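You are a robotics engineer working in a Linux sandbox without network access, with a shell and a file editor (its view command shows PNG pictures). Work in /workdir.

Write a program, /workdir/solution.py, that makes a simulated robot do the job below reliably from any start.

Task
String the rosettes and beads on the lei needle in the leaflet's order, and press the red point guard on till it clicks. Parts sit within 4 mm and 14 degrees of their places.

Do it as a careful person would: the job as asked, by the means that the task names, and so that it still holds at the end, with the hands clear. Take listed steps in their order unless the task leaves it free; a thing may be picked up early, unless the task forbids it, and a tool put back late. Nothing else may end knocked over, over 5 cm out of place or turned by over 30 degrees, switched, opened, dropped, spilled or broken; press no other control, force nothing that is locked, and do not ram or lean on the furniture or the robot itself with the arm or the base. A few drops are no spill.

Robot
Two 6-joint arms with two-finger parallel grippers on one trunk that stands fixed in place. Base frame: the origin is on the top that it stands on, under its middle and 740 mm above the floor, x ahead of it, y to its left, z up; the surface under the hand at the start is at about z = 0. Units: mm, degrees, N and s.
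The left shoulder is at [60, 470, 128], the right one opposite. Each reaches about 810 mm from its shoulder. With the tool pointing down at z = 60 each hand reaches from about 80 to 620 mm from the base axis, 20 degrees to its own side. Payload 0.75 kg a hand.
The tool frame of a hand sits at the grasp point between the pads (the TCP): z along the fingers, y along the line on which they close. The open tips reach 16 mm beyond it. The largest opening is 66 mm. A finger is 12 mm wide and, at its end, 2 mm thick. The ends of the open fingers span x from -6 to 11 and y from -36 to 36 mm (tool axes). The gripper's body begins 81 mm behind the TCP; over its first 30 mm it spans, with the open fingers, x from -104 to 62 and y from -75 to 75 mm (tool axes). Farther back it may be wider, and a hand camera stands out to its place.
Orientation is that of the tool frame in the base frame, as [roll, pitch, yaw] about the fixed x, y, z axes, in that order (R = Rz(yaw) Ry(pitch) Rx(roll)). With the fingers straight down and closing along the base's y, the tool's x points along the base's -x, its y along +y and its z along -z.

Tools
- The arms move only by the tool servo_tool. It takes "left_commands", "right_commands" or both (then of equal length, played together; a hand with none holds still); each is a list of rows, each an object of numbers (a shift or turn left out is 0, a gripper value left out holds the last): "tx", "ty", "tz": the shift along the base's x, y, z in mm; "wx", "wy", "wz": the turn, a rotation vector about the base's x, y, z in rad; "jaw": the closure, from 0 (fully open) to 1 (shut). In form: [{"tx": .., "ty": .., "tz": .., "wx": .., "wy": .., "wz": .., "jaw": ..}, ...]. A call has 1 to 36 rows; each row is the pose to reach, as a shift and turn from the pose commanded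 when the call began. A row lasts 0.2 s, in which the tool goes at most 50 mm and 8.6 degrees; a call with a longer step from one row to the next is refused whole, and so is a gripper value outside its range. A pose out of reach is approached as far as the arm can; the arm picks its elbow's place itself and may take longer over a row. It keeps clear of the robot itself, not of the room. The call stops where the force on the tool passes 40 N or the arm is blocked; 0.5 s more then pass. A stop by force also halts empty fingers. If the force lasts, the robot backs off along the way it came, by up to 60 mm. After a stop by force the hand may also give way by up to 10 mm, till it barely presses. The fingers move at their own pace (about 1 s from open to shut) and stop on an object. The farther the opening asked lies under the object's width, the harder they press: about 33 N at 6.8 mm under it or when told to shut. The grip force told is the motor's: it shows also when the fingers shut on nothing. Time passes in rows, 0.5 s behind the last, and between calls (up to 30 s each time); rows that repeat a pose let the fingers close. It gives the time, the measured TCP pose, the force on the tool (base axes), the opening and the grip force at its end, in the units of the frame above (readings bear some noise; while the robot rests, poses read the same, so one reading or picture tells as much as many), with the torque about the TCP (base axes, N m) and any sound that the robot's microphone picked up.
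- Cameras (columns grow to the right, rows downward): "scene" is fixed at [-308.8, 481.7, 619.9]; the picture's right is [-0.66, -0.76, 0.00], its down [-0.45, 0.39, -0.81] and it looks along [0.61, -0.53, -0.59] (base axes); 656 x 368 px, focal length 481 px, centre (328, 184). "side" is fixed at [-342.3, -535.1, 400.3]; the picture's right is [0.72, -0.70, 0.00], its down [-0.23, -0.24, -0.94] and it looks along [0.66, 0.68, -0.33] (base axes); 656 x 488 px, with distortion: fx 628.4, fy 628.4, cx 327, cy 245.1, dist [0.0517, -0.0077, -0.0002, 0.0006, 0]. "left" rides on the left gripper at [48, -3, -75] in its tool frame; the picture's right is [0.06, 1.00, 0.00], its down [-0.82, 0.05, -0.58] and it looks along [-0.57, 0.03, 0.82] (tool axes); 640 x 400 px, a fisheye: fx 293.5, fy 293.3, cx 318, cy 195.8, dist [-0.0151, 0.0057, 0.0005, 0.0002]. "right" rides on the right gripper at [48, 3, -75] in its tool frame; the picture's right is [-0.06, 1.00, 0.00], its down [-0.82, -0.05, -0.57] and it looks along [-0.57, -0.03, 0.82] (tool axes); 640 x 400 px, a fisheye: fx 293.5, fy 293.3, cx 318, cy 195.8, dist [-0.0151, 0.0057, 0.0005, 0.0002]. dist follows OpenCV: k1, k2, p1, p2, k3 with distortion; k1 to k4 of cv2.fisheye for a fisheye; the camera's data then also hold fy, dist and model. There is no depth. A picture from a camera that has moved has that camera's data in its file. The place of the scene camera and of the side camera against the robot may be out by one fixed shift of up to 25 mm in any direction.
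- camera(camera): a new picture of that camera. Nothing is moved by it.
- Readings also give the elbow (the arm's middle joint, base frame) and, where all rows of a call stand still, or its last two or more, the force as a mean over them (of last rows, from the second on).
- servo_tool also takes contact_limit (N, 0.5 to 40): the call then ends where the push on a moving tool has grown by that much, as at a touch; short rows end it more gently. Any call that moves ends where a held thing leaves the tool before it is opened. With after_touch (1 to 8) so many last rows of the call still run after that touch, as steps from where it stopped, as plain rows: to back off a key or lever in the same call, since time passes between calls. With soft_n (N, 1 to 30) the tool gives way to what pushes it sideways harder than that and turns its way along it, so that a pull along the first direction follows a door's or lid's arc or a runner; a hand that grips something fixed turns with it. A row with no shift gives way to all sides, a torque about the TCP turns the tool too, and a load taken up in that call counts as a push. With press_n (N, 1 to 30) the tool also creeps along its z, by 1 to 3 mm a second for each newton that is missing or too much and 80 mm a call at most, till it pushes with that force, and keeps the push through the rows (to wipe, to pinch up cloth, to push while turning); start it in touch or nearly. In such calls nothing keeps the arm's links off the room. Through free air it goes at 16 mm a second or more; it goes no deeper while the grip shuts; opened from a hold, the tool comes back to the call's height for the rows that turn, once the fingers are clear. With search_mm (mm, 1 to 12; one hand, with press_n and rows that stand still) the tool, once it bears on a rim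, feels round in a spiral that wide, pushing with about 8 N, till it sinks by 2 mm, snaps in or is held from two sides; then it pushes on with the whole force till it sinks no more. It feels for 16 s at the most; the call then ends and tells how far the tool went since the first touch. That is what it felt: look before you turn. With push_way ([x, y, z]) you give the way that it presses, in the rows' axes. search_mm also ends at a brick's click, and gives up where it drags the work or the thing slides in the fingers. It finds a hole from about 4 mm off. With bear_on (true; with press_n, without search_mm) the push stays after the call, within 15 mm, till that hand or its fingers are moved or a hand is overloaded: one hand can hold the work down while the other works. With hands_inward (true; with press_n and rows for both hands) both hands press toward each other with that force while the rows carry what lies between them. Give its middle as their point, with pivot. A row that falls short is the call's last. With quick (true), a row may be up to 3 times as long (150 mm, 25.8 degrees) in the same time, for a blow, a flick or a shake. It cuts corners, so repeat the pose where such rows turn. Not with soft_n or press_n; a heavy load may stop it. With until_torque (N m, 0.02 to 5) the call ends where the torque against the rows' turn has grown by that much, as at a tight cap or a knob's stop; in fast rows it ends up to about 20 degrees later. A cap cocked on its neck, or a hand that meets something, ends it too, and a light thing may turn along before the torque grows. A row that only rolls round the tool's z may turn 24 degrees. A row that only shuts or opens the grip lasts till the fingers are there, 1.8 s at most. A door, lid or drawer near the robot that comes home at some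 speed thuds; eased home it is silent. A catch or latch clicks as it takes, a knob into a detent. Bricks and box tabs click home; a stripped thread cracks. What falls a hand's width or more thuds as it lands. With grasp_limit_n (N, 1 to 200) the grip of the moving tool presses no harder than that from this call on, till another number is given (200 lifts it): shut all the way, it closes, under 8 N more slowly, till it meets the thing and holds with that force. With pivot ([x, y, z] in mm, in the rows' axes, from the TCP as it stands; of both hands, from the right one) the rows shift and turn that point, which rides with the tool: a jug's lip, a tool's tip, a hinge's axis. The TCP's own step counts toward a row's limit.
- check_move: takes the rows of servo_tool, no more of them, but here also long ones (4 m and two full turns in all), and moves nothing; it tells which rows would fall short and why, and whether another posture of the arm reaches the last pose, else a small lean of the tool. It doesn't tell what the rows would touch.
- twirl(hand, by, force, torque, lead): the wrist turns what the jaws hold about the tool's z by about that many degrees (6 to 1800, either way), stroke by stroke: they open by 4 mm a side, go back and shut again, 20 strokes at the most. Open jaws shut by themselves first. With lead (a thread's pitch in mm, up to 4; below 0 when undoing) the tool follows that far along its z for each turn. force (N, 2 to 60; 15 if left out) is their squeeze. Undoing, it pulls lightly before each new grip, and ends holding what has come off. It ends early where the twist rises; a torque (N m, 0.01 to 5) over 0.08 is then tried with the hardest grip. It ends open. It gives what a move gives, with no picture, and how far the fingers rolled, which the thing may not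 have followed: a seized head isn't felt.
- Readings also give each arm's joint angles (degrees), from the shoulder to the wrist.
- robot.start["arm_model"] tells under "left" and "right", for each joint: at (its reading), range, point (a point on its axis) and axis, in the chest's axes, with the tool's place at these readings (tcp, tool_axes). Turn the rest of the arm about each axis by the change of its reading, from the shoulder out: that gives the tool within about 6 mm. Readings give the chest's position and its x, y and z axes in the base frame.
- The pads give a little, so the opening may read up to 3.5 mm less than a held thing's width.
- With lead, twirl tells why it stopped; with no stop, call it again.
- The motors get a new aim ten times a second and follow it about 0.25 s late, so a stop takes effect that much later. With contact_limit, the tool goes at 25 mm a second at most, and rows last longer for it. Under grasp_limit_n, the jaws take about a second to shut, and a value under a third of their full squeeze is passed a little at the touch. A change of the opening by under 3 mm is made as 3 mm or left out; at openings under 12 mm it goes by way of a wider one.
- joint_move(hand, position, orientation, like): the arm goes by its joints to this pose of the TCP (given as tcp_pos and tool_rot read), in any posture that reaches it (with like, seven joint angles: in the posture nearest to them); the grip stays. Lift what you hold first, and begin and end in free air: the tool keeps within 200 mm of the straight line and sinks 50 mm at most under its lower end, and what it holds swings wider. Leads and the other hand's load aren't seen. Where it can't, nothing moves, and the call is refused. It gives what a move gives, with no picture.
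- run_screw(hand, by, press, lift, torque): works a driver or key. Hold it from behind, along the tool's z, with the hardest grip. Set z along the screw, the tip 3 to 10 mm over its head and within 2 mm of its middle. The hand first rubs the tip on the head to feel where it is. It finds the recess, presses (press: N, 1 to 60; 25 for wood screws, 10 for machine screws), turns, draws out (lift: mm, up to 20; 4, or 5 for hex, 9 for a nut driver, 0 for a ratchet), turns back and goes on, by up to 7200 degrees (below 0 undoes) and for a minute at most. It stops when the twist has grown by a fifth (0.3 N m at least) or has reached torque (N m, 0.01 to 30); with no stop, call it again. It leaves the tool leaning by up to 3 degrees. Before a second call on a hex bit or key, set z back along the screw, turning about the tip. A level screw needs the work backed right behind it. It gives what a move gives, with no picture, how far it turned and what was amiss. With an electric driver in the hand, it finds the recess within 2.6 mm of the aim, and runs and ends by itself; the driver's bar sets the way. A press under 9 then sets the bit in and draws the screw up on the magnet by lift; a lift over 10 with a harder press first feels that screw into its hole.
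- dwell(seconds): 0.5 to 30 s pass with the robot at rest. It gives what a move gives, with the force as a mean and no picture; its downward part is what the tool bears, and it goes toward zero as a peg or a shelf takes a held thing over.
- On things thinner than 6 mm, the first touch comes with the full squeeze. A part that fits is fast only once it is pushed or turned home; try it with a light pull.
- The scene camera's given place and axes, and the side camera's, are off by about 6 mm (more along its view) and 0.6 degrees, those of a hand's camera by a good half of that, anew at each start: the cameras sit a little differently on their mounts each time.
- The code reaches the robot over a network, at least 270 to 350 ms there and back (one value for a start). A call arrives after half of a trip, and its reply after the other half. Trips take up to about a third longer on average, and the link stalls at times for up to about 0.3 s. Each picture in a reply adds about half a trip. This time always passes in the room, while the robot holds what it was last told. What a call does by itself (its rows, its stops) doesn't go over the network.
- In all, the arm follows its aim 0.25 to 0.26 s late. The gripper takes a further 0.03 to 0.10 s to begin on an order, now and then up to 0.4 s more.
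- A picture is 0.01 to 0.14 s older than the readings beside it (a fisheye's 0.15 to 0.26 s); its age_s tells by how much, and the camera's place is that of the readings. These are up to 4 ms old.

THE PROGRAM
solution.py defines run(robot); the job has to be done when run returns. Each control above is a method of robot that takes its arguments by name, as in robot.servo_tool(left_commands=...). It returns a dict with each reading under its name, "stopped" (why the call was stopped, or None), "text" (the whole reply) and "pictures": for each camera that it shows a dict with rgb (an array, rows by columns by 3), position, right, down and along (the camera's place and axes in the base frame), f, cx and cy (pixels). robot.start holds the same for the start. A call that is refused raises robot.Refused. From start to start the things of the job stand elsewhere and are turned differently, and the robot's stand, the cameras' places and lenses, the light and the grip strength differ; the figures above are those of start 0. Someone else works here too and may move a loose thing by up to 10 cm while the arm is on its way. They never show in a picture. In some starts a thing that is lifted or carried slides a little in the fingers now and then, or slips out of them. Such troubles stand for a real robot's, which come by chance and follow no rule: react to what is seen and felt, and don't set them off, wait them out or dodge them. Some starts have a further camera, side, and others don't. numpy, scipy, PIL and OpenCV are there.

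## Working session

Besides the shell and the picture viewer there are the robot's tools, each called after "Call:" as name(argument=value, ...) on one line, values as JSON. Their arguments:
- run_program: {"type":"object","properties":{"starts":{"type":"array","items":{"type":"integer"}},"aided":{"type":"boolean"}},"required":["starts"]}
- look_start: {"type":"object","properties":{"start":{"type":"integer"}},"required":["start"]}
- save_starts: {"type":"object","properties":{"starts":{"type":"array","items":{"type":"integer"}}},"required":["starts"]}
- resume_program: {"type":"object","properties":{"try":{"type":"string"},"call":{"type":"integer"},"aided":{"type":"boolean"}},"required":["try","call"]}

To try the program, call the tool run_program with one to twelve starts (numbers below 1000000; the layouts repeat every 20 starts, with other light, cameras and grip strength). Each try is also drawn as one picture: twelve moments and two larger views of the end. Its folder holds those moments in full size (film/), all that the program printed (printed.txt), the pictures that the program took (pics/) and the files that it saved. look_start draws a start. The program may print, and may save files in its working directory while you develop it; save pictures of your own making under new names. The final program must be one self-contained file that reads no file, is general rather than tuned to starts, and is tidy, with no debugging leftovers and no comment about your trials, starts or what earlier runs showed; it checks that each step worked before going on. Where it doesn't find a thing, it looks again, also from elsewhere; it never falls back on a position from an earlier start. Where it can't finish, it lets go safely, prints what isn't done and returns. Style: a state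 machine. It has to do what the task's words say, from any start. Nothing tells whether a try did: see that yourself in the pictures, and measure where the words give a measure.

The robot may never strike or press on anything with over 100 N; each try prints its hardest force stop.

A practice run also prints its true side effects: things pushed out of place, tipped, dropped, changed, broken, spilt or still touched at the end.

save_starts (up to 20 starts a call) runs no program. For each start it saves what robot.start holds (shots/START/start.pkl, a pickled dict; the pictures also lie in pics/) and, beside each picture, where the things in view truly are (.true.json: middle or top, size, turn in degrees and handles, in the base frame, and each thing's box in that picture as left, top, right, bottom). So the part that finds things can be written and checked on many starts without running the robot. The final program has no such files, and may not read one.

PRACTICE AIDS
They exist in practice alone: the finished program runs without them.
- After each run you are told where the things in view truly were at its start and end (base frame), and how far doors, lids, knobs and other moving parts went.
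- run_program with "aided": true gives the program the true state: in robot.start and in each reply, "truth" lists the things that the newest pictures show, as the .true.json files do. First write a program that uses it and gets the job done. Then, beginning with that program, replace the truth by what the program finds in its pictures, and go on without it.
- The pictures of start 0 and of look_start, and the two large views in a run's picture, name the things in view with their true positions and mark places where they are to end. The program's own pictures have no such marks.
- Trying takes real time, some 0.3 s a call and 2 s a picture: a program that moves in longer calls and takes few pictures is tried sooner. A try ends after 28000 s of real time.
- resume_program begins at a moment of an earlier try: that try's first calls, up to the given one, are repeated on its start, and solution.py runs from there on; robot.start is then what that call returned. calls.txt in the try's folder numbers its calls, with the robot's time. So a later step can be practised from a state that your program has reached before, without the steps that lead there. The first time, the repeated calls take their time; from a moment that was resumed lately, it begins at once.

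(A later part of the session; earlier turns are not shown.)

Call:
run_program(starts=[172,173,174,175,176,177,178,179,180,181,182,183], aided=false)

```text
start 172: the program ran to its end; ended at 1827 s after 1122 calls; force stops 0; side effects: none; picture: runs/041_start172/film.png
truly, at the start (base frame, mm): large black bead middle [176.0, 63.0, 20.0], turned 162.0 degrees; blue rosette middle [230.0, 335.0, 21.0], turned -90.0 degrees; purple bead middle [151.0, -59.0, 7.0], turned -46.0 degrees; pink rosette middle [230.0, 175.0, 21.0], turned -90.0 degrees; green bead middle [145.0, -268.0, 9.0], turned -102.0 degrees; white rosette middle [230.0, 255.0, 21.0], turned -90.0 degrees; large black bead middle [151.0, -7.0, 11.0], turned 65.0 degrees; pink rosette middle [320.0, 255.0, 21.0], turned -90.0 degrees; purple bead middle [396.0, 71.0, 16.0], turned 136.0 degrees; white rosette middle [320.0, 335.0, 21.0], turned -90.0 degrees; green bead middle [376.0, 222.0, 16.0], turned -49.0 degrees; blue rosette middle [320.0, 175.0, 21.0], turned -90.0 degrees; point guard middle [418.0, -168.0, 16.0], turned -6.0 degrees; needle stand middle [260.0, 50.0, 103.0], turned -90.0 degrees; lei needle board middle [295.0, 50.0, 12.0], turned -90.0 degrees; lei leaflet middle [561.0, 138.0, 133.0], turned -95.0 degrees
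truly, at the end (base frame, mm): large black bead middle [260.0, 50.0, 46.0], turned 162.0 degrees; blue rosette middle [260.0, 50.0, 178.0], turned 141.0 degrees; purple bead middle [260.0, 50.0, 145.0], turned 171.0 degrees; pink rosette middle [259.0, 51.0, 83.0], turned -87.0 degrees; green bead middle [260.0, 51.0, 167.0], turned -116.0 degrees; white rosette middle [260.0, 50.0, 156.0], turned -85.0 degrees; large black bead middle [260.0, 50.0, 119.0], turned -165.0 degrees; pink rosette middle [260.0, 51.0, 134.0], turned 3.0 degrees; purple bead middle [260.0, 51.0, 72.0], turned -162.0 degrees; white rosette middle [260.0, 51.0, 104.0], turned 4.0 degrees; green bead middle [260.0, 50.0, 94.0], turned 23.0 degrees; blue rosette middle [259.0, 51.0, 61.0], turned 6.0 degrees; point guard middle [259.0, 51.0, 198.0], turned -163.0 degrees; teal t-shirt middle [515.0, -506.0, 28.0], its own corners (two of the hem, then the upper outer ends) [[452.0, -488.0, 2.0], [481.0, -575.0, 2.0], [511.0, -602.0, 1.0], [471.0, -424.0, 1.0]], the middle of its top edge [615.0, -527.0, 2.0], 20% lying open; folded teal t-shirt middle [140.0, -675.0, 31.0], turned -89.0 degrees; folded teal t-shirt middle [150.0, -671.0, 10.0], turned -91.0 degrees
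The black bead is on the needle.
The blue rosette is on the needle.
The purple bead is on the needle.
The pink rosette is on the needle.
The green bead is on the needle.
The white rosette is on the needle.
The black bead is on the needle.
The pink rosette is on the needle.
The purple bead is on the needle.
Setback: the left arm was stopped in row 15 (left hand): the held thing left the tool; the commanded pose is now the measured one.
The white rosette has slipped out of the fingers.
Setback: the white rosette is no longer where it was.
Setback: the white rosette does not go over the needle's point.
The white rosette is on the needle.
The green bead is on the needle.
Setback: the left arm was stopped in row 2 (left hand): the held thing left the tool; the commanded pose is now the measured one.
The blue rosette has slipped out of the fingers.
Setback: the blue rosette does not go over the needle's point.
Setback: the left arm was stopped in row 13 (left hand): the held thing left the tool; the commanded pose is now the measured one.
The blue rosette has slipped out of the fingers.
The blue rosette is on the needle.
The point guard is on the needle.
The lei is strung and the point guard has clicked on.

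start 173: the program ran to its end; ended at 1360 s after 874 calls; force stops 0; side effects: none; picture: runs/041_start173/film.png
truly, at the start (base frame, mm): large black bead middle [332.0, -358.0, 20.0], turned 150.0 degrees; blue rosette middle [280.0, 185.0, 21.0], turned -90.0 degrees; purple bead middle [230.0, -182.0, 16.0], turned 88.0 degrees; pink rosette middle [280.0, 25.0, 21.0], turned -90.0 degrees; green bead middle [199.0, -490.0, 7.0], turned -2.0 degrees; white rosette middle [280.0, 105.0, 21.0], turned -90.0 degrees; large black bead middle [223.0, -273.0, 20.0], turned 128.0 degrees; pink rosette middle [370.0, 105.0, 21.0], turned -90.0 degrees; purple bead middle [486.0, -151.0, 7.0], turned 18.0 degrees; white rosette middle [370.0, 185.0, 21.0], turned -90.0 degrees; green bead middle [453.0, -248.0, 16.0], turned -112.0 degrees; blue rosette middle [370.0, 25.0, 21.0], turned -90.0 degrees; point guard middle [403.0, -88.0, 16.0], turned -7.0 degrees; needle stand middle [310.0, -100.0, 103.0], turned -90.0 degrees; lei needle board middle [345.0, -100.0, 12.0], turned -90.0 degrees; lei leaflet middle [620.0, -58.0, 133.0], turned -90.0 degrees
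truly, at the end (base frame, mm): large black bead middle [309.0, -100.0, 119.0], turned -71.0 degrees; blue rosette middle [310.0, -100.0, 178.0], turned -129.0 degrees; purple bead middle [310.0, -99.0, 72.0], turned 135.0 degrees; pink rosette middle [310.0, -100.0, 83.0], turned -84.0 degrees; green bead middle [310.0, -100.0, 167.0], turned -154.0 degrees; white rosette middle [309.0, -100.0, 104.0], turned -85.0 degrees; large black bead middle [310.0, -100.0, 46.0], turned 177.0 degrees; pink rosette middle [310.0, -100.0, 134.0], turned -89.0 degrees; purple bead middle [310.0, -99.0, 145.0], turned 23.0 degrees; white rosette middle [310.0, -100.0, 156.0], turned -109.0 degrees; green bead middle [310.0, -100.0, 94.0], turned -145.0 degrees; blue rosette middle [310.0, -100.0, 61.0], turned -87.0 degrees; point guard middle [310.0, -100.0, 198.0], turned -153.0 degrees; teal t-shirt middle [565.0, -656.0, 28.0], its own corners (two of the hem, then the upper outer ends) [[502.0, -638.0, 2.0], [531.0, -725.0, 2.0], [561.0, -752.0, 1.0], [521.0, -574.0, 1.0]], the middle of its top edge [665.0, -677.0, 2.0], 20% lying open
The black bead is on the needle.
The blue rosette is on the needle.
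The purple bead is on the needle.
The pink rosette is on the needle.
The green bead is on the needle.
The white rosette is on the needle.
The black bead is on the needle.
The pink rosette is on the needle.
The purple bead is on the needle.
The white rosette is on the needle.
The green bead is on the needle.
The blue rosette is on the needle.
The point guard is on the needle.
The lei is strung and the point guard has clicked on.

start 174: the program ran to its end; ended at 1403 s after 803 calls; force stops 0; side effects: none; picture: runs/041_start174/film.png
truly, at the start (base frame, mm): large black bead middle [340.0, -265.0, 11.0], turned 124.0 degrees; blue rosette middle [130.0, 285.0, 21.0], turned -90.0 degrees; purple bead middle [87.0, -109.0, 16.0], turned 178.0 degrees; pink rosette middle [130.0, 125.0, 21.0], turned -90.0 degrees; green bead middle [115.0, -264.0, 16.0], turned -112.0 degrees; white rosette middle [130.0, 205.0, 21.0], turned -90.0 degrees; large black bead middle [281.0, -261.0, 20.0], turned 115.0 degrees; pink rosette middle [220.0, 205.0, 21.0], turned -90.0 degrees; purple bead middle [314.0, 24.0, 16.0], turned 172.0 degrees; white rosette middle [220.0, 285.0, 21.0], turned -90.0 degrees; green bead middle [256.0, -29.0, 16.0], turned 12.0 degrees; blue rosette middle [220.0, 125.0, 21.0], turned -90.0 degrees; point guard middle [235.0, -185.0, 16.0], turned 162.0 degrees; lei leaflet middle [462.0, 106.0, 133.0], turned -85.0 degrees; lei needle board middle [195.0, 0.0, 12.0], turned -90.0 degrees; needle stand middle [160.0, 0.0, 103.0], turned -90.0 degrees
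truly, at the end (base frame, mm): large black bead middle [160.0, 0.0, 119.0], turned -30.0 degrees; blue rosette middle [160.0, 1.0, 178.0], turned -180.0 degrees; purple bead middle [160.0, 1.0, 72.0], turned 91.0 degrees; pink rosette middle [160.0, 1.0, 83.0], turned -85.0 degrees; green bead middle [160.0, 1.0, 94.0], turned 37.0 degrees; white rosette middle [160.0, 1.0, 104.0], turned -89.0 degrees; large black bead middle [160.0, 1.0, 46.0], turned 41.0 degrees; pink rosette middle [159.0, 0.0, 134.0], turned 10.0 degrees; purple bead middle [159.0, 1.0, 145.0], turned -130.0 degrees; white rosette middle [159.0, 1.0, 156.0], turned -176.0 degrees; green bead middle [160.0, 0.0, 167.0], turned -64.0 degrees; blue rosette middle [160.0, 0.0, 61.0], turned 5.0 degrees; point guard middle [160.0, 0.0, 198.0], turned -167.0 degrees; teal t-shirt middle [415.0, -556.0, 28.0], its own corners (two of the hem, then the upper outer ends) [[352.0, -538.0, 2.0], [381.0, -625.0, 2.0], [411.0, -652.0, 1.0], [371.0, -474.0, 1.0]], the middle of its top edge [515.0, -577.0, 2.0], 20% lying open
Setback: the black bead is no longer where it was.
The black bead is on the needle.
The blue rosette is on the needle.
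The purple bead is on the needle.
The pink rosette is on the needle.
The green bead is on the needle.
The white rosette is on the needle.
The black bead is on the needle.
The pink rosette is on the needle.
The purple bead is on the needle.
The white rosette is on the needle.
The green bead is on the needle.
The blue rosette is on the needle.
The point guard is on the needle.
The lei is strung and the point guard has clicked on.

start 175: the program ran to its end; ended at 1372 s after 823 calls; force stops 0; side effects: none; picture: runs/041_start175/film.png
truly, at the start (base frame, mm): large black bead middle [472.0, -227.0, 20.0], turned -166.0 degrees; blue rosette middle [280.0, 335.0, 21.0], turned -90.0 degrees; purple bead middle [205.0, -134.0, 7.0], turned -127.0 degrees; pink rosette middle [280.0, 175.0, 21.0], turned -90.0 degrees; green bead middle [152.0, -266.0, 7.0], turned 15.0 degrees; white rosette middle [280.0, 255.0, 21.0], turned -90.0 degrees; large black bead middle [358.0, -304.0, 11.0], turned -156.0 degrees; pink rosette middle [370.0, 255.0, 21.0], turned -90.0 degrees; purple bead middle [408.0, 95.0, 16.0], turned 81.0 degrees; white rosette middle [370.0, 335.0, 21.0], turned -90.0 degrees; green bead middle [359.0, -52.0, 16.0], turned -151.0 degrees; blue rosette middle [370.0, 175.0, 21.0], turned -90.0 degrees; point guard middle [355.0, -156.0, 16.0], turned -176.0 degrees; needle stand middle [310.0, 50.0, 103.0], turned -90.0 degrees; lei needle board middle [345.0, 50.0, 12.0], turned -90.0 degrees; lei leaflet middle [596.0, 21.0, 133.0], turned -90.0 degrees
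truly, at the end (base frame, mm): large black bead middle [308.0, 51.0, 46.0], turned 160.0 degrees; blue rosette middle [309.0, 51.0, 61.0], turned 11.0 degrees; purple bead middle [308.0, 51.0, 145.0], turned -94.0 degrees; pink rosette middle [309.0, 51.0, 83.0], turned -87.0 degrees; green bead middle [309.0, 51.0, 167.0], turned 78.0 degrees; white rosette middle [309.0, 51.0, 156.0], turned 3.0 degrees; large black bead middle [308.0, 51.0, 119.0], turned -97.0 degrees; pink rosette middle [309.0, 51.0, 134.0], turned 4.0 degrees; purple bead middle [308.0, 50.0, 72.0], turned 145.0 degrees; white rosette middle [309.0, 51.0, 104.0], turned 8.0 degrees; green bead middle [309.0, 50.0, 94.0], turned -139.0 degrees; blue rosette middle [308.0, 51.0, 178.0], turned 3.0 degrees; point guard middle [308.0, 51.0, 198.0], turned -113.0 degrees; folded teal t-shirt middle [190.0, -675.0, 31.0], turned -89.0 degrees; folded teal t-shirt middle [200.0, -671.0, 10.0], turned -91.0 degrees; teal t-shirt middle [565.0, -506.0, 28.0], its own corners (two of the hem, then the upper outer ends) [[502.0, -488.0, 2.0], [531.0, -575.0, 2.0], [561.0, -602.0, 1.0], [521.0, -424.0, 1.0]], the middle of its top edge [665.0, -527.0, 2.0], 20% lying open
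The black bead is on the needle.
The blue rosette is on the needle.
The purple bead is on the needle.
The pink rosette is on the needle.
The green bead is on the needle.
The white rosette is on the needle.
Setback: the black bead is no longer where it was.
The black bead is on the needle.
The pink rosette is on the needle.
The purple bead is on the needle.
The white rosette is on the needle.
The green bead is on the needle.
The blue rosette is on the needle.
The point guard is on the needle.
The lei is strung and the point guard has clicked on.

start 176: the program ran to its end; ended at 1437 s after 835 calls; force stops 0; side effects: none; picture: runs/041_start176/film.png
truly, at the start (base frame, mm): large black bead middle [228.0, -161.0, 20.0], turned 131.0 degrees; blue rosette middle [180.0, 335.0, 21.0], turned -90.0 degrees; purple bead middle [227.0, -40.0, 16.0], turned -72.0 degrees; pink rosette middle [180.0, 175.0, 21.0], turned -90.0 degrees; green bead middle [-3.0, -270.0, 7.0], turned -154.0 degrees; white rosette middle [180.0, 255.0, 21.0], turned -90.0 degrees; large black bead middle [277.0, -212.0, 20.0], turned 46.0 degrees; pink rosette middle [270.0, 255.0, 21.0], turned -90.0 degrees; purple bead middle [358.0, -60.0, 16.0], turned 37.0 degrees; white rosette middle [270.0, 335.0, 21.0], turned -90.0 degrees; green bead middle [330.0, 104.0, 16.0], turned -166.0 degrees; blue rosette middle [270.0, 175.0, 21.0], turned -90.0 degrees; point guard middle [401.0, 155.0, 7.0], turned -4.0 degrees; lei leaflet middle [513.0, 13.0, 133.0], turned -91.0 degrees; lei needle board middle [245.0, 50.0, 12.0], turned -90.0 degrees; needle stand middle [210.0, 50.0, 103.0], turned -90.0 degrees
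truly, at the end (base frame, mm): large black bead middle [210.0, 51.0, 46.0], turned 39.0 degrees; blue rosette middle [211.0, 51.0, 178.0], turned -180.0 degrees; purple bead middle [210.0, 50.0, 72.0], turned -162.0 degrees; pink rosette middle [210.0, 51.0, 83.0], turned -90.0 degrees; green bead middle [210.0, 51.0, 167.0], turned -120.0 degrees; white rosette middle [210.0, 50.0, 156.0], turned -179.0 degrees; large black bead middle [211.0, 51.0, 119.0], turned -29.0 degrees; pink rosette middle [211.0, 50.0, 134.0], turned 3.0 degrees; purple bead middle [209.0, 50.0, 145.0], turned -26.0 degrees; white rosette middle [210.0, 50.0, 104.0], turned 4.0 degrees; green bead middle [210.0, 50.0, 94.0], turned -103.0 degrees; blue rosette middle [210.0, 50.0, 61.0], turned 10.0 degrees; point guard middle [210.0, 50.0, 198.0], turned -19.0 degrees; teal t-shirt middle [465.0, -506.0, 28.0], its own corners (two of the hem, then the upper outer ends) [[402.0, -488.0, 2.0], [431.0, -575.0, 2.0], [461.0, -602.0, 1.0], [421.0, -424.0, 1.0]], the middle of its top edge [565.0, -527.0, 2.0], 20% lying open; folded teal t-shirt middle [90.0, -675.0, 31.0], turned -89.0 degrees; folded teal t-shirt middle [100.0, -671.0, 10.0], turned -91.0 degrees
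The black bead is on the needle.
The blue rosette is on the needle.
The purple bead is on the needle.
The pink rosette is on the needle.
The green bead is on the needle.
The white rosette is on the needle.
The black bead is on the needle.
The pink rosette is on the needle.
The purple bead is on the needle.
The white rosette is on the needle.
The green bead is on the needle.
The blue rosette is on the needle.
The point guard is on the needle.
The lei is strung and the point guard has clicked on.

start 177: the program ran to its end; ended at 1434 s after 852 calls; force stops 0; side effects: none; picture: runs/041_start177/film.png
truly, at the start (base frame, mm): large black bead middle [337.0, -314.0, 20.0], turned -143.0 degrees; blue rosette middle [180.0, 285.0, 21.0], turned -90.0 degrees; purple bead middle [137.0, -146.0, 16.0], turned 178.0 degrees; pink rosette middle [180.0, 125.0, 21.0], turned -90.0 degrees; green bead middle [207.0, -295.0, 16.0], turned 77.0 degrees; white rosette middle [180.0, 205.0, 21.0], turned -90.0 degrees; large black bead middle [355.0, -254.0, 20.0], turned 165.0 degrees; pink rosette middle [270.0, 205.0, 21.0], turned -90.0 degrees; purple bead middle [298.0, 0.0, 16.0], turned -162.0 degrees; white rosette middle [270.0, 285.0, 21.0], turned -90.0 degrees; green bead middle [387.0, -125.0, 7.0], turned -150.0 degrees; blue rosette middle [270.0, 125.0, 21.0], turned -90.0 degrees; point guard middle [362.0, -40.0, 16.0], turned 20.0 degrees; lei leaflet middle [524.0, 14.0, 133.0], turned -91.0 degrees; lei needle board middle [245.0, 0.0, 12.0], turned -90.0 degrees; needle stand middle [210.0, 0.0, 103.0], turned -90.0 degrees
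truly, at the end (base frame, mm): large black bead middle [210.0, 1.0, 119.0], turned 167.0 degrees; blue rosette middle [210.0, 1.0, 178.0], turned -162.0 degrees; purple bead middle [210.0, 1.0, 72.0], turned 163.0 degrees; pink rosette middle [210.0, 0.0, 83.0], turned -83.0 degrees; green bead middle [210.0, 1.0, 94.0], turned -29.0 degrees; white rosette middle [209.0, 0.0, 156.0], turned -177.0 degrees; large black bead middle [210.0, 0.0, 46.0], turned 112.0 degrees; pink rosette middle [210.0, 1.0, 134.0], turned 6.0 degrees; purple bead middle [210.0, 0.0, 145.0], turned -87.0 degrees; white rosette middle [210.0, 1.0, 104.0], turned 4.0 degrees; green bead middle [210.0, 1.0, 167.0], turned -127.0 degrees; blue rosette middle [209.0, 0.0, 61.0], turned -3.0 degrees; point guard middle [210.0, 0.0, 198.0], turned -136.0 degrees; teal t-shirt middle [465.0, -556.0, 28.0], its own corners (two of the hem, then the upper outer ends) [[402.0, -538.0, 2.0], [431.0, -625.0, 2.0], [461.0, -652.0, 1.0], [421.0, -474.0, 1.0]], the middle of its top edge [565.0, -577.0, 2.0], 20% lying open; folded teal t-shirt middle [90.0, -725.0, 31.0], turned -89.0 degrees; folded teal t-shirt middle [100.0, -721.0, 10.0], turned -91.0 degrees
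The black bead is on the needle.
The blue rosette is on the needle.
The purple bead is on the needle.
The pink rosette is on the needle.
The green bead is on the needle.
The white rosette is on the needle.
The black bead is on the needle.
The pink rosette is on the needle.
The purple bead is on the needle.
The white rosette is on the needle.
The green bead is on the needle.
The blue rosette is on the needle.
The point guard is on the needle.
The lei is strung and the point guard has clicked on.

start 178: the program ran to its end; ended at 1432 s after 870 calls; force stops 0; side effects: none; picture: runs/041_start178/film.png
truly, at the start (base frame, mm): large black bead middle [66.0, 47.0, 11.0], turned 76.0 degrees; blue rosette middle [180.0, 285.0, 21.0], turned -90.0 degrees; purple bead middle [335.0, -300.0, 16.0], turned 160.0 degrees; pink rosette middle [180.0, 125.0, 21.0], turned -90.0 degrees; green bead middle [98.0, -246.0, 9.0], turned 96.0 degrees; white rosette middle [180.0, 205.0, 21.0], turned -90.0 degrees; large black bead middle [280.0, -307.0, 20.0], turned 39.0 degrees; pink rosette middle [270.0, 205.0, 21.0], turned -90.0 degrees; purple bead middle [345.0, -124.0, 16.0], turned -144.0 degrees; white rosette middle [270.0, 285.0, 21.0], turned -90.0 degrees; green bead middle [337.0, 23.0, 16.0], turned -49.0 degrees; blue rosette middle [270.0, 125.0, 21.0], turned -90.0 degrees; point guard middle [271.0, -129.0, 16.0], turned 149.0 degrees; lei leaflet middle [496.0, -28.0, 133.0], turned -88.0 degrees; lei needle board middle [245.0, 0.0, 12.0], turned -90.0 degrees; needle stand middle [210.0, 0.0, 103.0], turned -90.0 degrees
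truly, at the end (base frame, mm): large black bead middle [210.0, 1.0, 119.0], turned -145.0 degrees; blue rosette middle [210.0, 1.0, 178.0], turned -179.0 degrees; purple bead middle [210.0, 0.0, 145.0], turned 111.0 degrees; pink rosette middle [210.0, 1.0, 83.0], turned -91.0 degrees; green bead middle [210.0, 0.0, 94.0], turned -23.0 degrees; white rosette middle [210.0, 1.0, 156.0], turned -178.0 degrees; large black bead middle [210.0, 1.0, 46.0], turned -28.0 degrees; pink rosette middle [210.0, 0.0, 134.0], turned 5.0 degrees; purple bead middle [210.0, 0.0, 72.0], turned 151.0 degrees; white rosette middle [210.0, 0.0, 104.0], turned 3.0 degrees; green bead middle [210.0, 0.0, 167.0], turned -63.0 degrees; blue rosette middle [210.0, 0.0, 61.0], turned 8.0 degrees; point guard middle [210.0, 0.0, 198.0], turned -167.0 degrees; teal t-shirt middle [465.0, -556.0, 28.0], its own corners (two of the hem, then the upper outer ends) [[402.0, -538.0, 2.0], [431.0, -625.0, 2.0], [461.0, -652.0, 1.0], [421.0, -474.0, 1.0]], the middle of its top edge [565.0, -577.0, 2.0], 20% lying open; folded teal t-shirt middle [90.0, -725.0, 31.0], turned -89.0 degrees; folded teal t-shirt middle [100.0, -721.0, 10.0], turned -91.0 degrees
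The black bead is on the needle.
The blue rosette is on the needle.
Setback: the right arm was stopped in row 16 (right hand): the held thing left the tool; the commanded pose is now the measured one.
The purple bead has slipped out of the fingers.
The purple bead is on the needle.
The pink rosette is on the needle.
Setback: the green bead is no longer where it was.
The green bead is on the needle.
The white rosette is on the needle.
The black bead is on the needle.
The pink rosette is on the needle.
The purple bead is on the needle.
The white rosette is on the needle.
The green bead is on the needle.
The blue rosette is on the needle.
The point guard is on the needle.
The lei is strung and the point guard has clicked on.

start 179: the program ran to its end; ended at 1586 s after 967 calls; force stops 0; side effects: none; picture: runs/041_start179/film.png
truly, at the start (base frame, mm): large black bead middle [70.0, -5.0, 11.0], turned 55.0 degrees; blue rosette middle [180.0, 285.0, 21.0], turned -90.0 degrees; purple bead middle [182.0, -148.0, 16.0], turned 165.0 degrees; pink rosette middle [180.0, 125.0, 21.0], turned -90.0 degrees; green bead middle [204.0, -339.0, 7.0], turned -159.0 degrees; white rosette middle [180.0, 205.0, 21.0], turned -90.0 degrees; large black bead middle [312.0, -260.0, 20.0], turned -70.0 degrees; pink rosette middle [270.0, 205.0, 21.0], turned -90.0 degrees; purple bead middle [318.0, 30.0, 16.0], turned -64.0 degrees; white rosette middle [270.0, 285.0, 21.0], turned -90.0 degrees; green bead middle [307.0, -10.0, 16.0], turned -93.0 degrees; blue rosette middle [270.0, 125.0, 21.0], turned -90.0 degrees; point guard middle [374.0, 61.0, 16.0], turned 171.0 degrees; lei leaflet middle [516.0, 4.0, 133.0], turned -93.0 degrees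; lei needle board middle [245.0, 0.0, 12.0], turned -90.0 degrees; needle stand middle [210.0, 0.0, 103.0], turned -90.0 degrees
truly, at the end (base frame, mm): large black bead middle [209.0, 0.0, 119.0], turned -117.0 degrees; blue rosette middle [209.0, 0.0, 178.0], turned -176.0 degrees; purple bead middle [209.0, 1.0, 145.0], turned 51.0 degrees; pink rosette middle [210.0, 0.0, 83.0], turned -88.0 degrees; green bead middle [209.0, 1.0, 167.0], turned -136.0 degrees; white rosette middle [210.0, 1.0, 156.0], turned 6.0 degrees; large black bead middle [209.0, 1.0, 46.0], turned -137.0 degrees; pink rosette middle [209.0, 1.0, 134.0], turned 8.0 degrees; purple bead middle [209.0, 0.0, 72.0], turned -1.0 degrees; white rosette middle [209.0, 1.0, 104.0], turned 13.0 degrees; green bead middle [210.0, 1.0, 94.0], turned -163.0 degrees; blue rosette middle [210.0, 1.0, 61.0], turned 10.0 degrees; point guard middle [209.0, 1.0, 198.0], turned -72.0 degrees; teal t-shirt middle [465.0, -556.0, 28.0], its own corners (two of the hem, then the upper outer ends) [[402.0, -538.0, 2.0], [431.0, -625.0, 2.0], [461.0, -652.0, 1.0], [421.0, -474.0, 1.0]], the middle of its top edge [565.0, -577.0, 2.0], 20% lying open; folded teal t-shirt middle [90.0, -725.0, 31.0], turned -89.0 degrees; folded teal t-shirt middle [100.0, -721.0, 10.0], turned -91.0 degrees
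The black bead is on the needle.
The blue rosette is on the needle.
The purple bead is on the needle.
The pink rosette is on the needle.
The green bead is on the needle.
The white rosette is on the needle.
Setback: the right arm fell short of a pose.
The black bead is on the needle.
The pink rosette is on the needle.
The purple bead is on the needle.
The white rosette is on the needle.
Setback: the right arm was stopped in row 10 (right hand): the held thing left the tool; the commanded pose is now the measured one.
The green bead has slipped out of the fingers.
Setback: the right arm was stopped in row 7 (right hand): the held thing left the tool; the commanded pose is now the measured one.
The green bead has slipped out of the fingers.
The green bead is on the needle.
The blue rosette is on the needle.
The point guard is on the needle.
The lei is strung and the point guard has clicked on.

start 180: the program ran to its end; ended at 1339 s after 795 calls; force stops 0; side effects: none; picture: runs/041_start180/film.png
truly, at the start (base frame, mm): large black bead middle [265.0, -276.0, 20.0], turned 78.0 degrees; blue rosette middle [180.0, 335.0, 21.0], turned -90.0 degrees; purple bead middle [137.0, -42.0, 16.0], turned 47.0 degrees; pink rosette middle [180.0, 175.0, 21.0], turned -90.0 degrees; green bead middle [181.0, -295.0, 7.0], turned 61.0 degrees; white rosette middle [180.0, 255.0, 21.0], turned -90.0 degrees; large black bead middle [312.0, -226.0, 20.0], turned -68.0 degrees; pink rosette middle [270.0, 255.0, 21.0], turned -90.0 degrees; purple bead middle [386.0, 50.0, 7.0], turned 171.0 degrees; white rosette middle [270.0, 335.0, 21.0], turned -90.0 degrees; green bead middle [313.0, 82.0, 16.0], turned -11.0 degrees; blue rosette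 middle [270.0, 175.0, 21.0], turned -90.0 degrees; point guard middle [319.0, 134.0, 16.0], turned 54.0 degrees; lei leaflet middle [532.0, 117.0, 133.0], turned -90.0 degrees; lei needle board middle [245.0, 50.0, 12.0], turned -90.0 degrees; needle stand middle [210.0, 50.0, 103.0], turned -90.0 degrees
truly, at the end (base frame, mm): large black bead middle [210.0, 51.0, 46.0], turned -4.0 degrees; blue rosette middle [209.0, 50.0, 178.0], turned -178.0 degrees; purple bead middle [209.0, 51.0, 72.0], turned -50.0 degrees; pink rosette middle [209.0, 51.0, 83.0], turned -95.0 degrees; green bead middle [209.0, 50.0, 167.0], turned 176.0 degrees; white rosette middle [209.0, 51.0, 156.0], turned 180.0 degrees; large black bead middle [209.0, 51.0, 119.0], turned -143.0 degrees; pink rosette middle [210.0, 51.0, 134.0], turned 6.0 degrees; purple bead middle [209.0, 51.0, 145.0], turned 163.0 degrees; white rosette middle [209.0, 51.0, 104.0], turned 4.0 degrees; green bead middle [210.0, 51.0, 94.0], turned 72.0 degrees; blue rosette middle [209.0, 51.0, 61.0], turned 5.0 degrees; point guard middle [210.0, 51.0, 198.0], turned 93.0 degrees; teal t-shirt middle [465.0, -506.0, 28.0], its own corners (two of the hem, then the upper outer ends) [[402.0, -488.0, 2.0], [431.0, -575.0, 2.0], [461.0, -602.0, 1.0], [421.0, -424.0, 1.0]], the middle of its top edge [565.0, -527.0, 2.0], 20% lying open; folded teal t-shirt middle [90.0, -675.0, 31.0], turned -89.0 degrees; folded teal t-shirt middle [100.0, -671.0, 10.0], turned -91.0 degrees
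The black bead is on the needle.
The blue rosette is on the needle.
The purple bead is on the needle.
The pink rosette is on the needle.
The green bead is on the needle.
The white rosette is on the needle.
The black bead is on the needle.
The pink rosette is on the needle.
The purple bead is on the needle.
The white rosette is on the needle.
The green bead is on the needle.
The blue rosette is on the needle.
Setback: the point guard is no longer where it was.
The point guard is on the needle.
The lei is strung and the point guard has clicked on.

start 181: the program ran to its end; ended at 1418 s after 851 calls; force stops 0; side effects: none; picture: runs/041_start181/film.png
truly, at the start (base frame, mm): large black bead middle [260.0, -324.0, 20.0], turned 178.0 degrees; blue rosette middle [230.0, 185.0, 21.0], turned -90.0 degrees; purple bead middle [327.0, -453.0, 7.0], turned 57.0 degrees; pink rosette middle [230.0, 25.0, 21.0], turned -90.0 degrees; green bead middle [204.0, -455.0, 7.0], turned -148.0 degrees; white rosette middle [230.0, 105.0, 21.0], turned -90.0 degrees; large black bead middle [282.0, -401.0, 20.0], turned 93.0 degrees; pink rosette middle [320.0, 105.0, 21.0], turned -90.0 degrees; purple bead middle [394.0, -68.0, 16.0], turned 31.0 degrees; white rosette middle [320.0, 185.0, 21.0], turned -90.0 degrees; green bead middle [339.0, -261.0, 16.0], turned -116.0 degrees; blue rosette middle [320.0, 25.0, 21.0], turned -90.0 degrees; point guard middle [343.0, -98.0, 16.0], turned 85.0 degrees; needle stand middle [260.0, -100.0, 103.0], turned -90.0 degrees; lei needle board middle [295.0, -100.0, 12.0], turned -90.0 degrees; lei leaflet middle [557.0, -145.0, 133.0], turned -93.0 degrees
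truly, at the end (base frame, mm): large black bead middle [259.0, -99.0, 119.0], turned -126.0 degrees; blue rosette middle [259.0, -100.0, 61.0], turned 174.0 degrees; purple bead middle [260.0, -100.0, 145.0], turned -16.0 degrees; pink rosette middle [260.0, -99.0, 134.0], turned -93.0 degrees; green bead middle [260.0, -100.0, 167.0], turned 21.0 degrees; white rosette middle [260.0, -99.0, 156.0], turned 178.0 degrees; large black bead middle [259.0, -100.0, 46.0], turned 4.0 degrees; pink rosette middle [260.0, -100.0, 83.0], turned -6.0 degrees; purple bead middle [259.0, -99.0, 72.0], turned -50.0 degrees; white rosette middle [259.0, -100.0, 104.0], turned -6.0 degrees; green bead middle [260.0, -100.0, 94.0], turned 165.0 degrees; blue rosette middle [259.0, -99.0, 178.0], turned -4.0 degrees; point guard middle [260.0, -100.0, 198.0], turned 107.0 degrees; teal t-shirt middle [515.0, -656.0, 28.0], its own corners (two of the hem, then the upper outer ends) [[452.0, -638.0, 2.0], [481.0, -725.0, 2.0], [511.0, -752.0, 1.0], [471.0, -574.0, 1.0]], the middle of its top edge [615.0, -677.0, 2.0], 20% lying open
The black bead is on the needle.
The blue rosette is on the needle.
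The purple bead is on the needle.
The pink rosette is on the needle.
The green bead is on the needle.
The white rosette is on the needle.
The black bead is on the needle.
The pink rosette is on the needle.
The purple bead is on the needle.
The white rosette is on the needle.
The green bead is on the needle.
The blue rosette is on the needle.
The point guard is on the needle.
The lei is strung and the point guard has clicked on.

start 182: the program ran to its end; ended at 1400 s after 839 calls; force stops 0; side effects: none; picture: runs/041_start182/film.png
truly, at the start (base frame, mm): large black bead middle [125.0, -100.0, 20.0], turned 176.0 degrees; blue rosette middle [180.0, 285.0, 21.0], turned -90.0 degrees; purple bead middle [119.0, -171.0, 16.0], turned -128.0 degrees; pink rosette middle [180.0, 125.0, 21.0], turned -90.0 degrees; green bead middle [138.0, -265.0, 16.0], turned 48.0 degrees; white rosette middle [180.0, 205.0, 21.0], turned -90.0 degrees; large black bead middle [303.0, -313.0, 20.0], turned 49.0 degrees; pink rosette middle [270.0, 205.0, 21.0], turned -90.0 degrees; purple bead middle [287.0, -148.0, 16.0], turned 96.0 degrees; white rosette middle [270.0, 285.0, 21.0], turned -90.0 degrees; green bead middle [372.0, -94.0, 16.0], turned -106.0 degrees; blue rosette middle [270.0, 125.0, 21.0], turned -90.0 degrees; point guard middle [338.0, -46.0, 16.0], turned 77.0 degrees; lei leaflet middle [512.0, 97.0, 133.0], turned -94.0 degrees; lei needle board middle [245.0, 0.0, 12.0], turned -90.0 degrees; needle stand middle [210.0, 0.0, 103.0], turned -90.0 degrees
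truly, at the end (base frame, mm): large black bead middle [210.0, 1.0, 119.0], turned 85.0 degrees; blue rosette middle [210.0, 0.0, 178.0], turned 180.0 degrees; purple bead middle [210.0, 1.0, 145.0], turned -116.0 degrees; pink rosette middle [210.0, 0.0, 83.0], turned -87.0 degrees; green bead middle [209.0, 1.0, 94.0], turned -98.0 degrees; white rosette middle [210.0, 1.0, 156.0], turned -179.0 degrees; large black bead middle [210.0, 0.0, 46.0], turned -27.0 degrees; pink rosette middle [210.0, 0.0, 134.0], turned 6.0 degrees; purple bead middle [209.0, 0.0, 72.0], turned 9.0 degrees; white rosette middle [210.0, 1.0, 104.0], turned 4.0 degrees; green bead middle [211.0, 1.0, 167.0], turned -152.0 degrees; blue rosette middle [210.0, 0.0, 61.0], turned 5.0 degrees; point guard middle [210.0, 1.0, 198.0], turned 139.0 degrees; teal t-shirt middle [465.0, -556.0, 28.0], its own corners (two of the hem, then the upper outer ends) [[402.0, -538.0, 2.0], [431.0, -625.0, 2.0], [461.0, -652.0, 1.0], [421.0, -474.0, 1.0]], the middle of its top edge [565.0, -577.0, 2.0], 20% lying open; folded teal t-shirt middle [90.0, -725.0, 31.0], turned -89.0 degrees; folded teal t-shirt middle [100.0, -721.0, 10.0], turned -91.0 degrees
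The black bead is on the needle.
The blue rosette is on the needle.
The purple bead is on the needle.
The pink rosette is on the needle.
The green bead is on the needle.
The white rosette is on the needle.
The black bead is on the needle.
The pink rosette is on the needle.
The purple bead is on the needle.
The white rosette is on the needle.
The green bead is on the needle.
The blue rosette is on the needle.
The point guard is on the needle.
The lei is strung and the point guard has clicked on.

start 183: the program ran to its end; ended at 1435 s after 857 calls; force stops 0; side effects: none; picture: runs/041_start183/film.png
truly, at the start (base frame, mm): large black bead middle [196.0, -35.0, 20.0], turned -171.0 degrees; blue rosette middle [180.0, 335.0, 21.0], turned -90.0 degrees; purple bead middle [291.0, -185.0, 16.0], turned -131.0 degrees; pink rosette middle [180.0, 175.0, 21.0], turned -90.0 degrees; green bead middle [116.0, -227.0, 16.0], turned -31.0 degrees; white rosette middle [180.0, 255.0, 21.0], turned -90.0 degrees; large black bead middle [349.0, -244.0, 20.0], turned 166.0 degrees; pink rosette middle [270.0, 255.0, 21.0], turned -90.0 degrees; purple bead middle [290.0, -43.0, 16.0], turned -67.0 degrees; white rosette middle [270.0, 335.0, 21.0], turned -90.0 degrees; green bead middle [389.0, 49.0, 7.0], turned 14.0 degrees; blue rosette middle [270.0, 175.0, 21.0], turned -90.0 degrees; point guard middle [274.0, -108.0, 16.0], turned 125.0 degrees; needle stand middle [210.0, 50.0, 103.0], turned -90.0 degrees; lei needle board middle [245.0, 50.0, 12.0], turned -90.0 degrees; lei leaflet middle [519.0, 52.0, 133.0], turned -90.0 degrees
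truly, at the end (base frame, mm): large black bead middle [210.0, 50.0, 46.0], turned -164.0 degrees; blue rosette middle [209.0, 50.0, 178.0], turned 179.0 degrees; purple bead middle [209.0, 50.0, 72.0], turned 163.0 degrees; pink rosette middle [209.0, 50.0, 83.0], turned -91.0 degrees; green bead middle [210.0, 50.0, 94.0], turned -139.0 degrees; white rosette middle [209.0, 50.0, 156.0], turned -178.0 degrees; large black bead middle [209.0, 50.0, 119.0], turned 111.0 degrees; pink rosette middle [209.0, 50.0, 134.0], turned 5.0 degrees; purple bead middle [209.0, 50.0, 145.0], turned -141.0 degrees; white rosette middle [210.0, 50.0, 104.0], turned 6.0 degrees; green bead middle [209.0, 49.0, 167.0], turned 3.0 degrees; blue rosette middle [209.0, 50.0, 61.0], turned 7.0 degrees; point guard middle [209.0, 50.0, 198.0], turned -156.0 degrees; teal t-shirt middle [465.0, -506.0, 28.0], its own corners (two of the hem, then the upper outer ends) [[402.0, -488.0, 2.0], [431.0, -575.0, 2.0], [461.0, -602.0, 1.0], [421.0, -424.0, 1.0]], the middle of its top edge [565.0, -527.0, 2.0], 20% lying open; folded teal t-shirt middle [90.0, -675.0, 31.0], turned -89.0 degrees; folded teal t-shirt middle [100.0, -671.0, 10.0], turned -91.0 degrees
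The black bead is on the needle.
The blue rosette is on the needle.
The purple bead is on the needle.
The pink rosette is on the needle.
The green bead is on the needle.
The white rosette is on the needle.
The black bead is on the needle.
The pink rosette is on the needle.
The purple bead is on the needle.
The white rosette is on the needle.
The green bead is on the needle.
The blue rosette is on the needle.
The point guard is on the needle.
The lei is strung and the point guard has clicked on.
```

```bash
cd /workdir; cmp solution.py /tmp/final_v2.py && for d in runs/041_*; do cmp solution.py $d/solution.py && echo -n "same "; done; echo; grep -c "has slipped" runs/041_*/printed.txt; grep -L "has clicked on" runs/041_*/printed.txt; grep -n "#" solution.py | grep -v -- "-----" | cut -c1-170
```

```text
same same same same same same same same same same same same 
runs/041_start172/printed.txt:3
runs/041_start173/printed.txt:0
runs/041_start174/printed.txt:0
runs/041_start175/printed.txt:0
runs/041_start176/printed.txt:0
runs/041_start177/printed.txt:0
runs/041_start178/printed.txt:1
runs/041_start179/printed.txt:2
runs/041_start180/printed.txt:0
runs/041_start181/printed.txt:0
runs/041_start182/printed.txt:0
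runs/041_start183/printed.txt:0
352:FINGER_BALLS = np.array([(1, 12, 6.5), (2, 1, 9), (5, -14, 12), (9, -34, 18), (14, -60, 25)], float)  # out, z, radius
452:STICTION_STEP = 0.5  # how much farther the aim goes when the joints stick
470:        self.errors = np.zeros(17)  # joint offsets (6), sag (5), shift (3) and turn (3) of the camera's mount
647:BOARD_EDGES = ((-95, 165), (-330, 330))  # the board and its pins, measured from the needle
798:HOLE_RIM = (2.0, 3.1)  # radii just inside and just outside a hole's edge
799:GLOSS = 0.95  # a bead's rim mirrors its surroundings, so it looks this much narrower than it is
812:    pinch: tuple = (0.0, 0.0, 0.0)  # the way along which it is squashed; its square is the share of the width lost
905:    if thing.kind.form == "bead":  # its hole is darker than its body, unless seen straight through; highlights do not count
1030:STANDING_LEAN, LYING_LEAN = 30.0, 58.0  # the hand's lean at the needle, for parts that were taken standing or lying
1078:    lookout: np.ndarray  # from the needle's point to where the camera sees the stand past a held part
1128:            (240, 380, 300, 180, 15, 66), (300, 310, 310, 115, 10, 66)]  # left hand's x, y, z, heading, lean, opening
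1129:LOOKOUTS = [(back, side * aside) for back in (45, 60, 72) for aside in (112, 126, 140) for side in (-1, 1)]  # from the needle
1131:UNSEEN_EASEL = np.array([(-1, 0, 0, -480.0), (0, 0, 1, LEAFLET_TOP)])  # kept out of until the leaflet has been seen
1132:UNSEEN_STAND = (300, 0, 300, NEEDLE_TIP + 18)  # kept out of until the needle stand has been seen
1156:            except (Trouble, ValueError) as trouble:  # a fit that breaks down is a setback like any other
1161:    # ---- states
1399:    # ---- what is where
1495:    # ---- moving and looking
```

View /workdir/runs/041_start172/film.png

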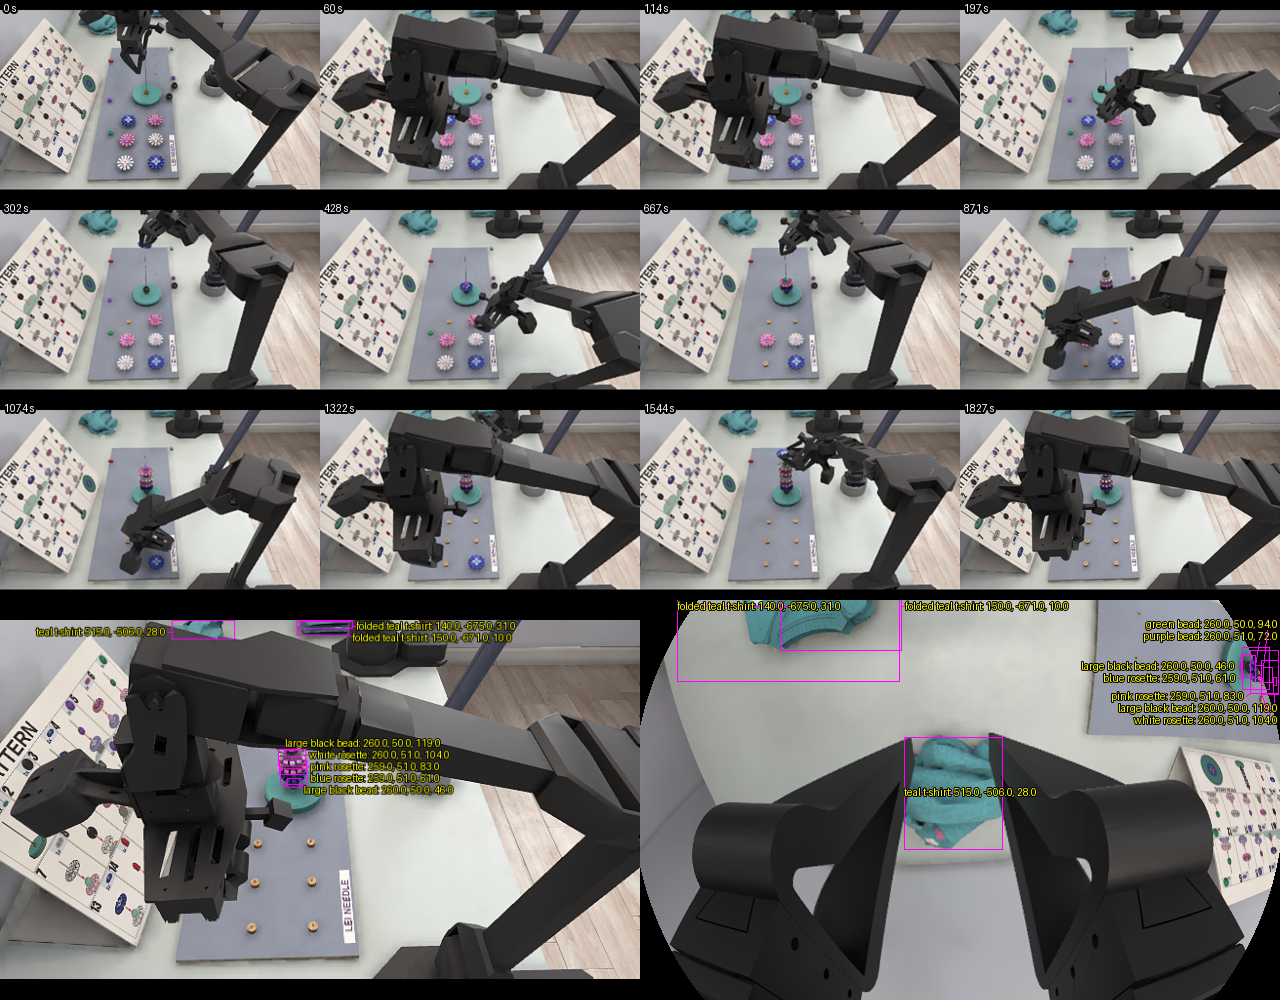

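View /workdir/runs/041_start179/film.png

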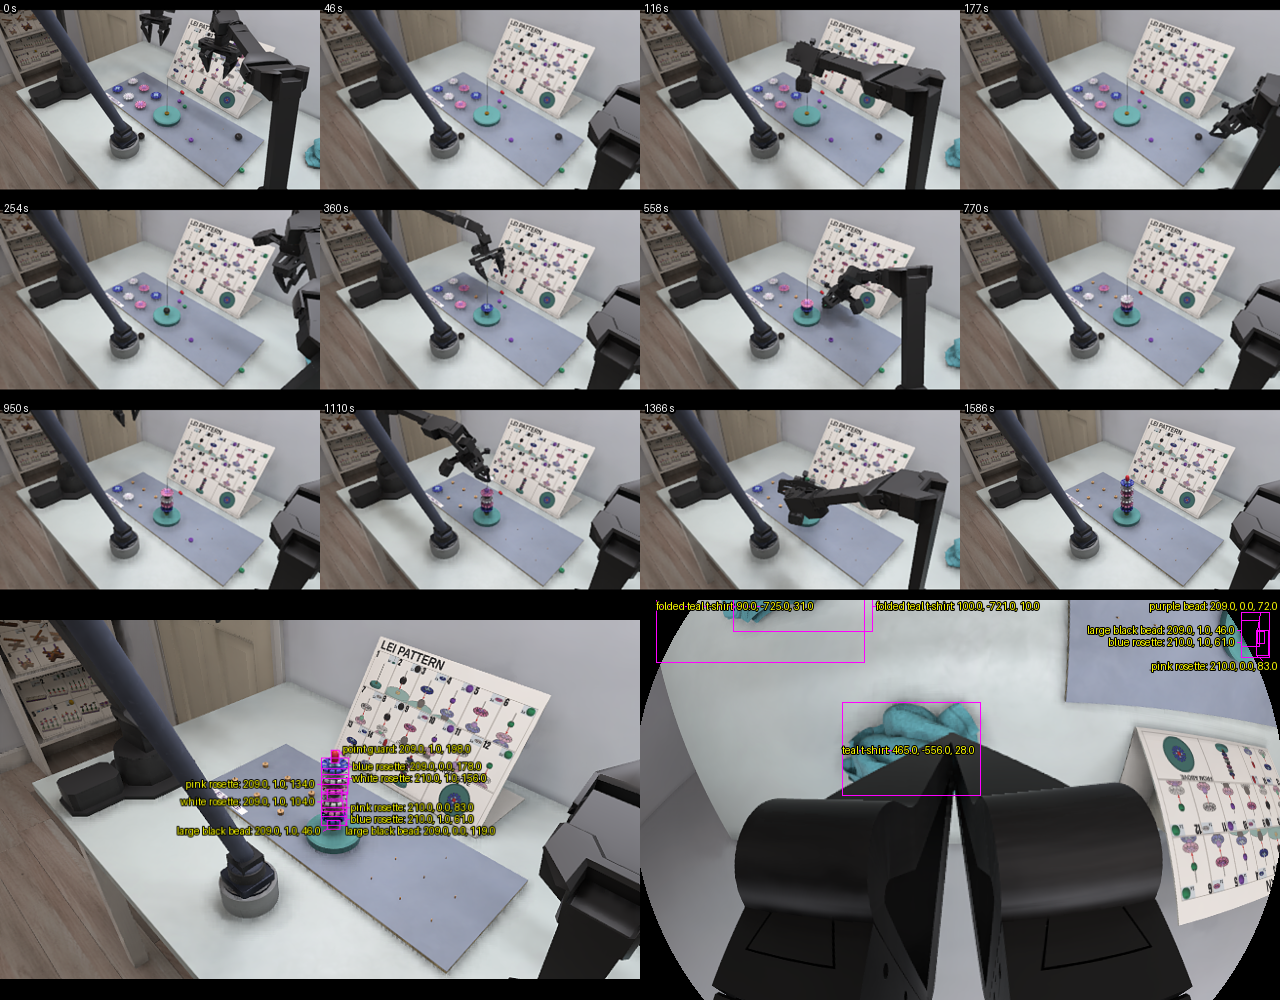

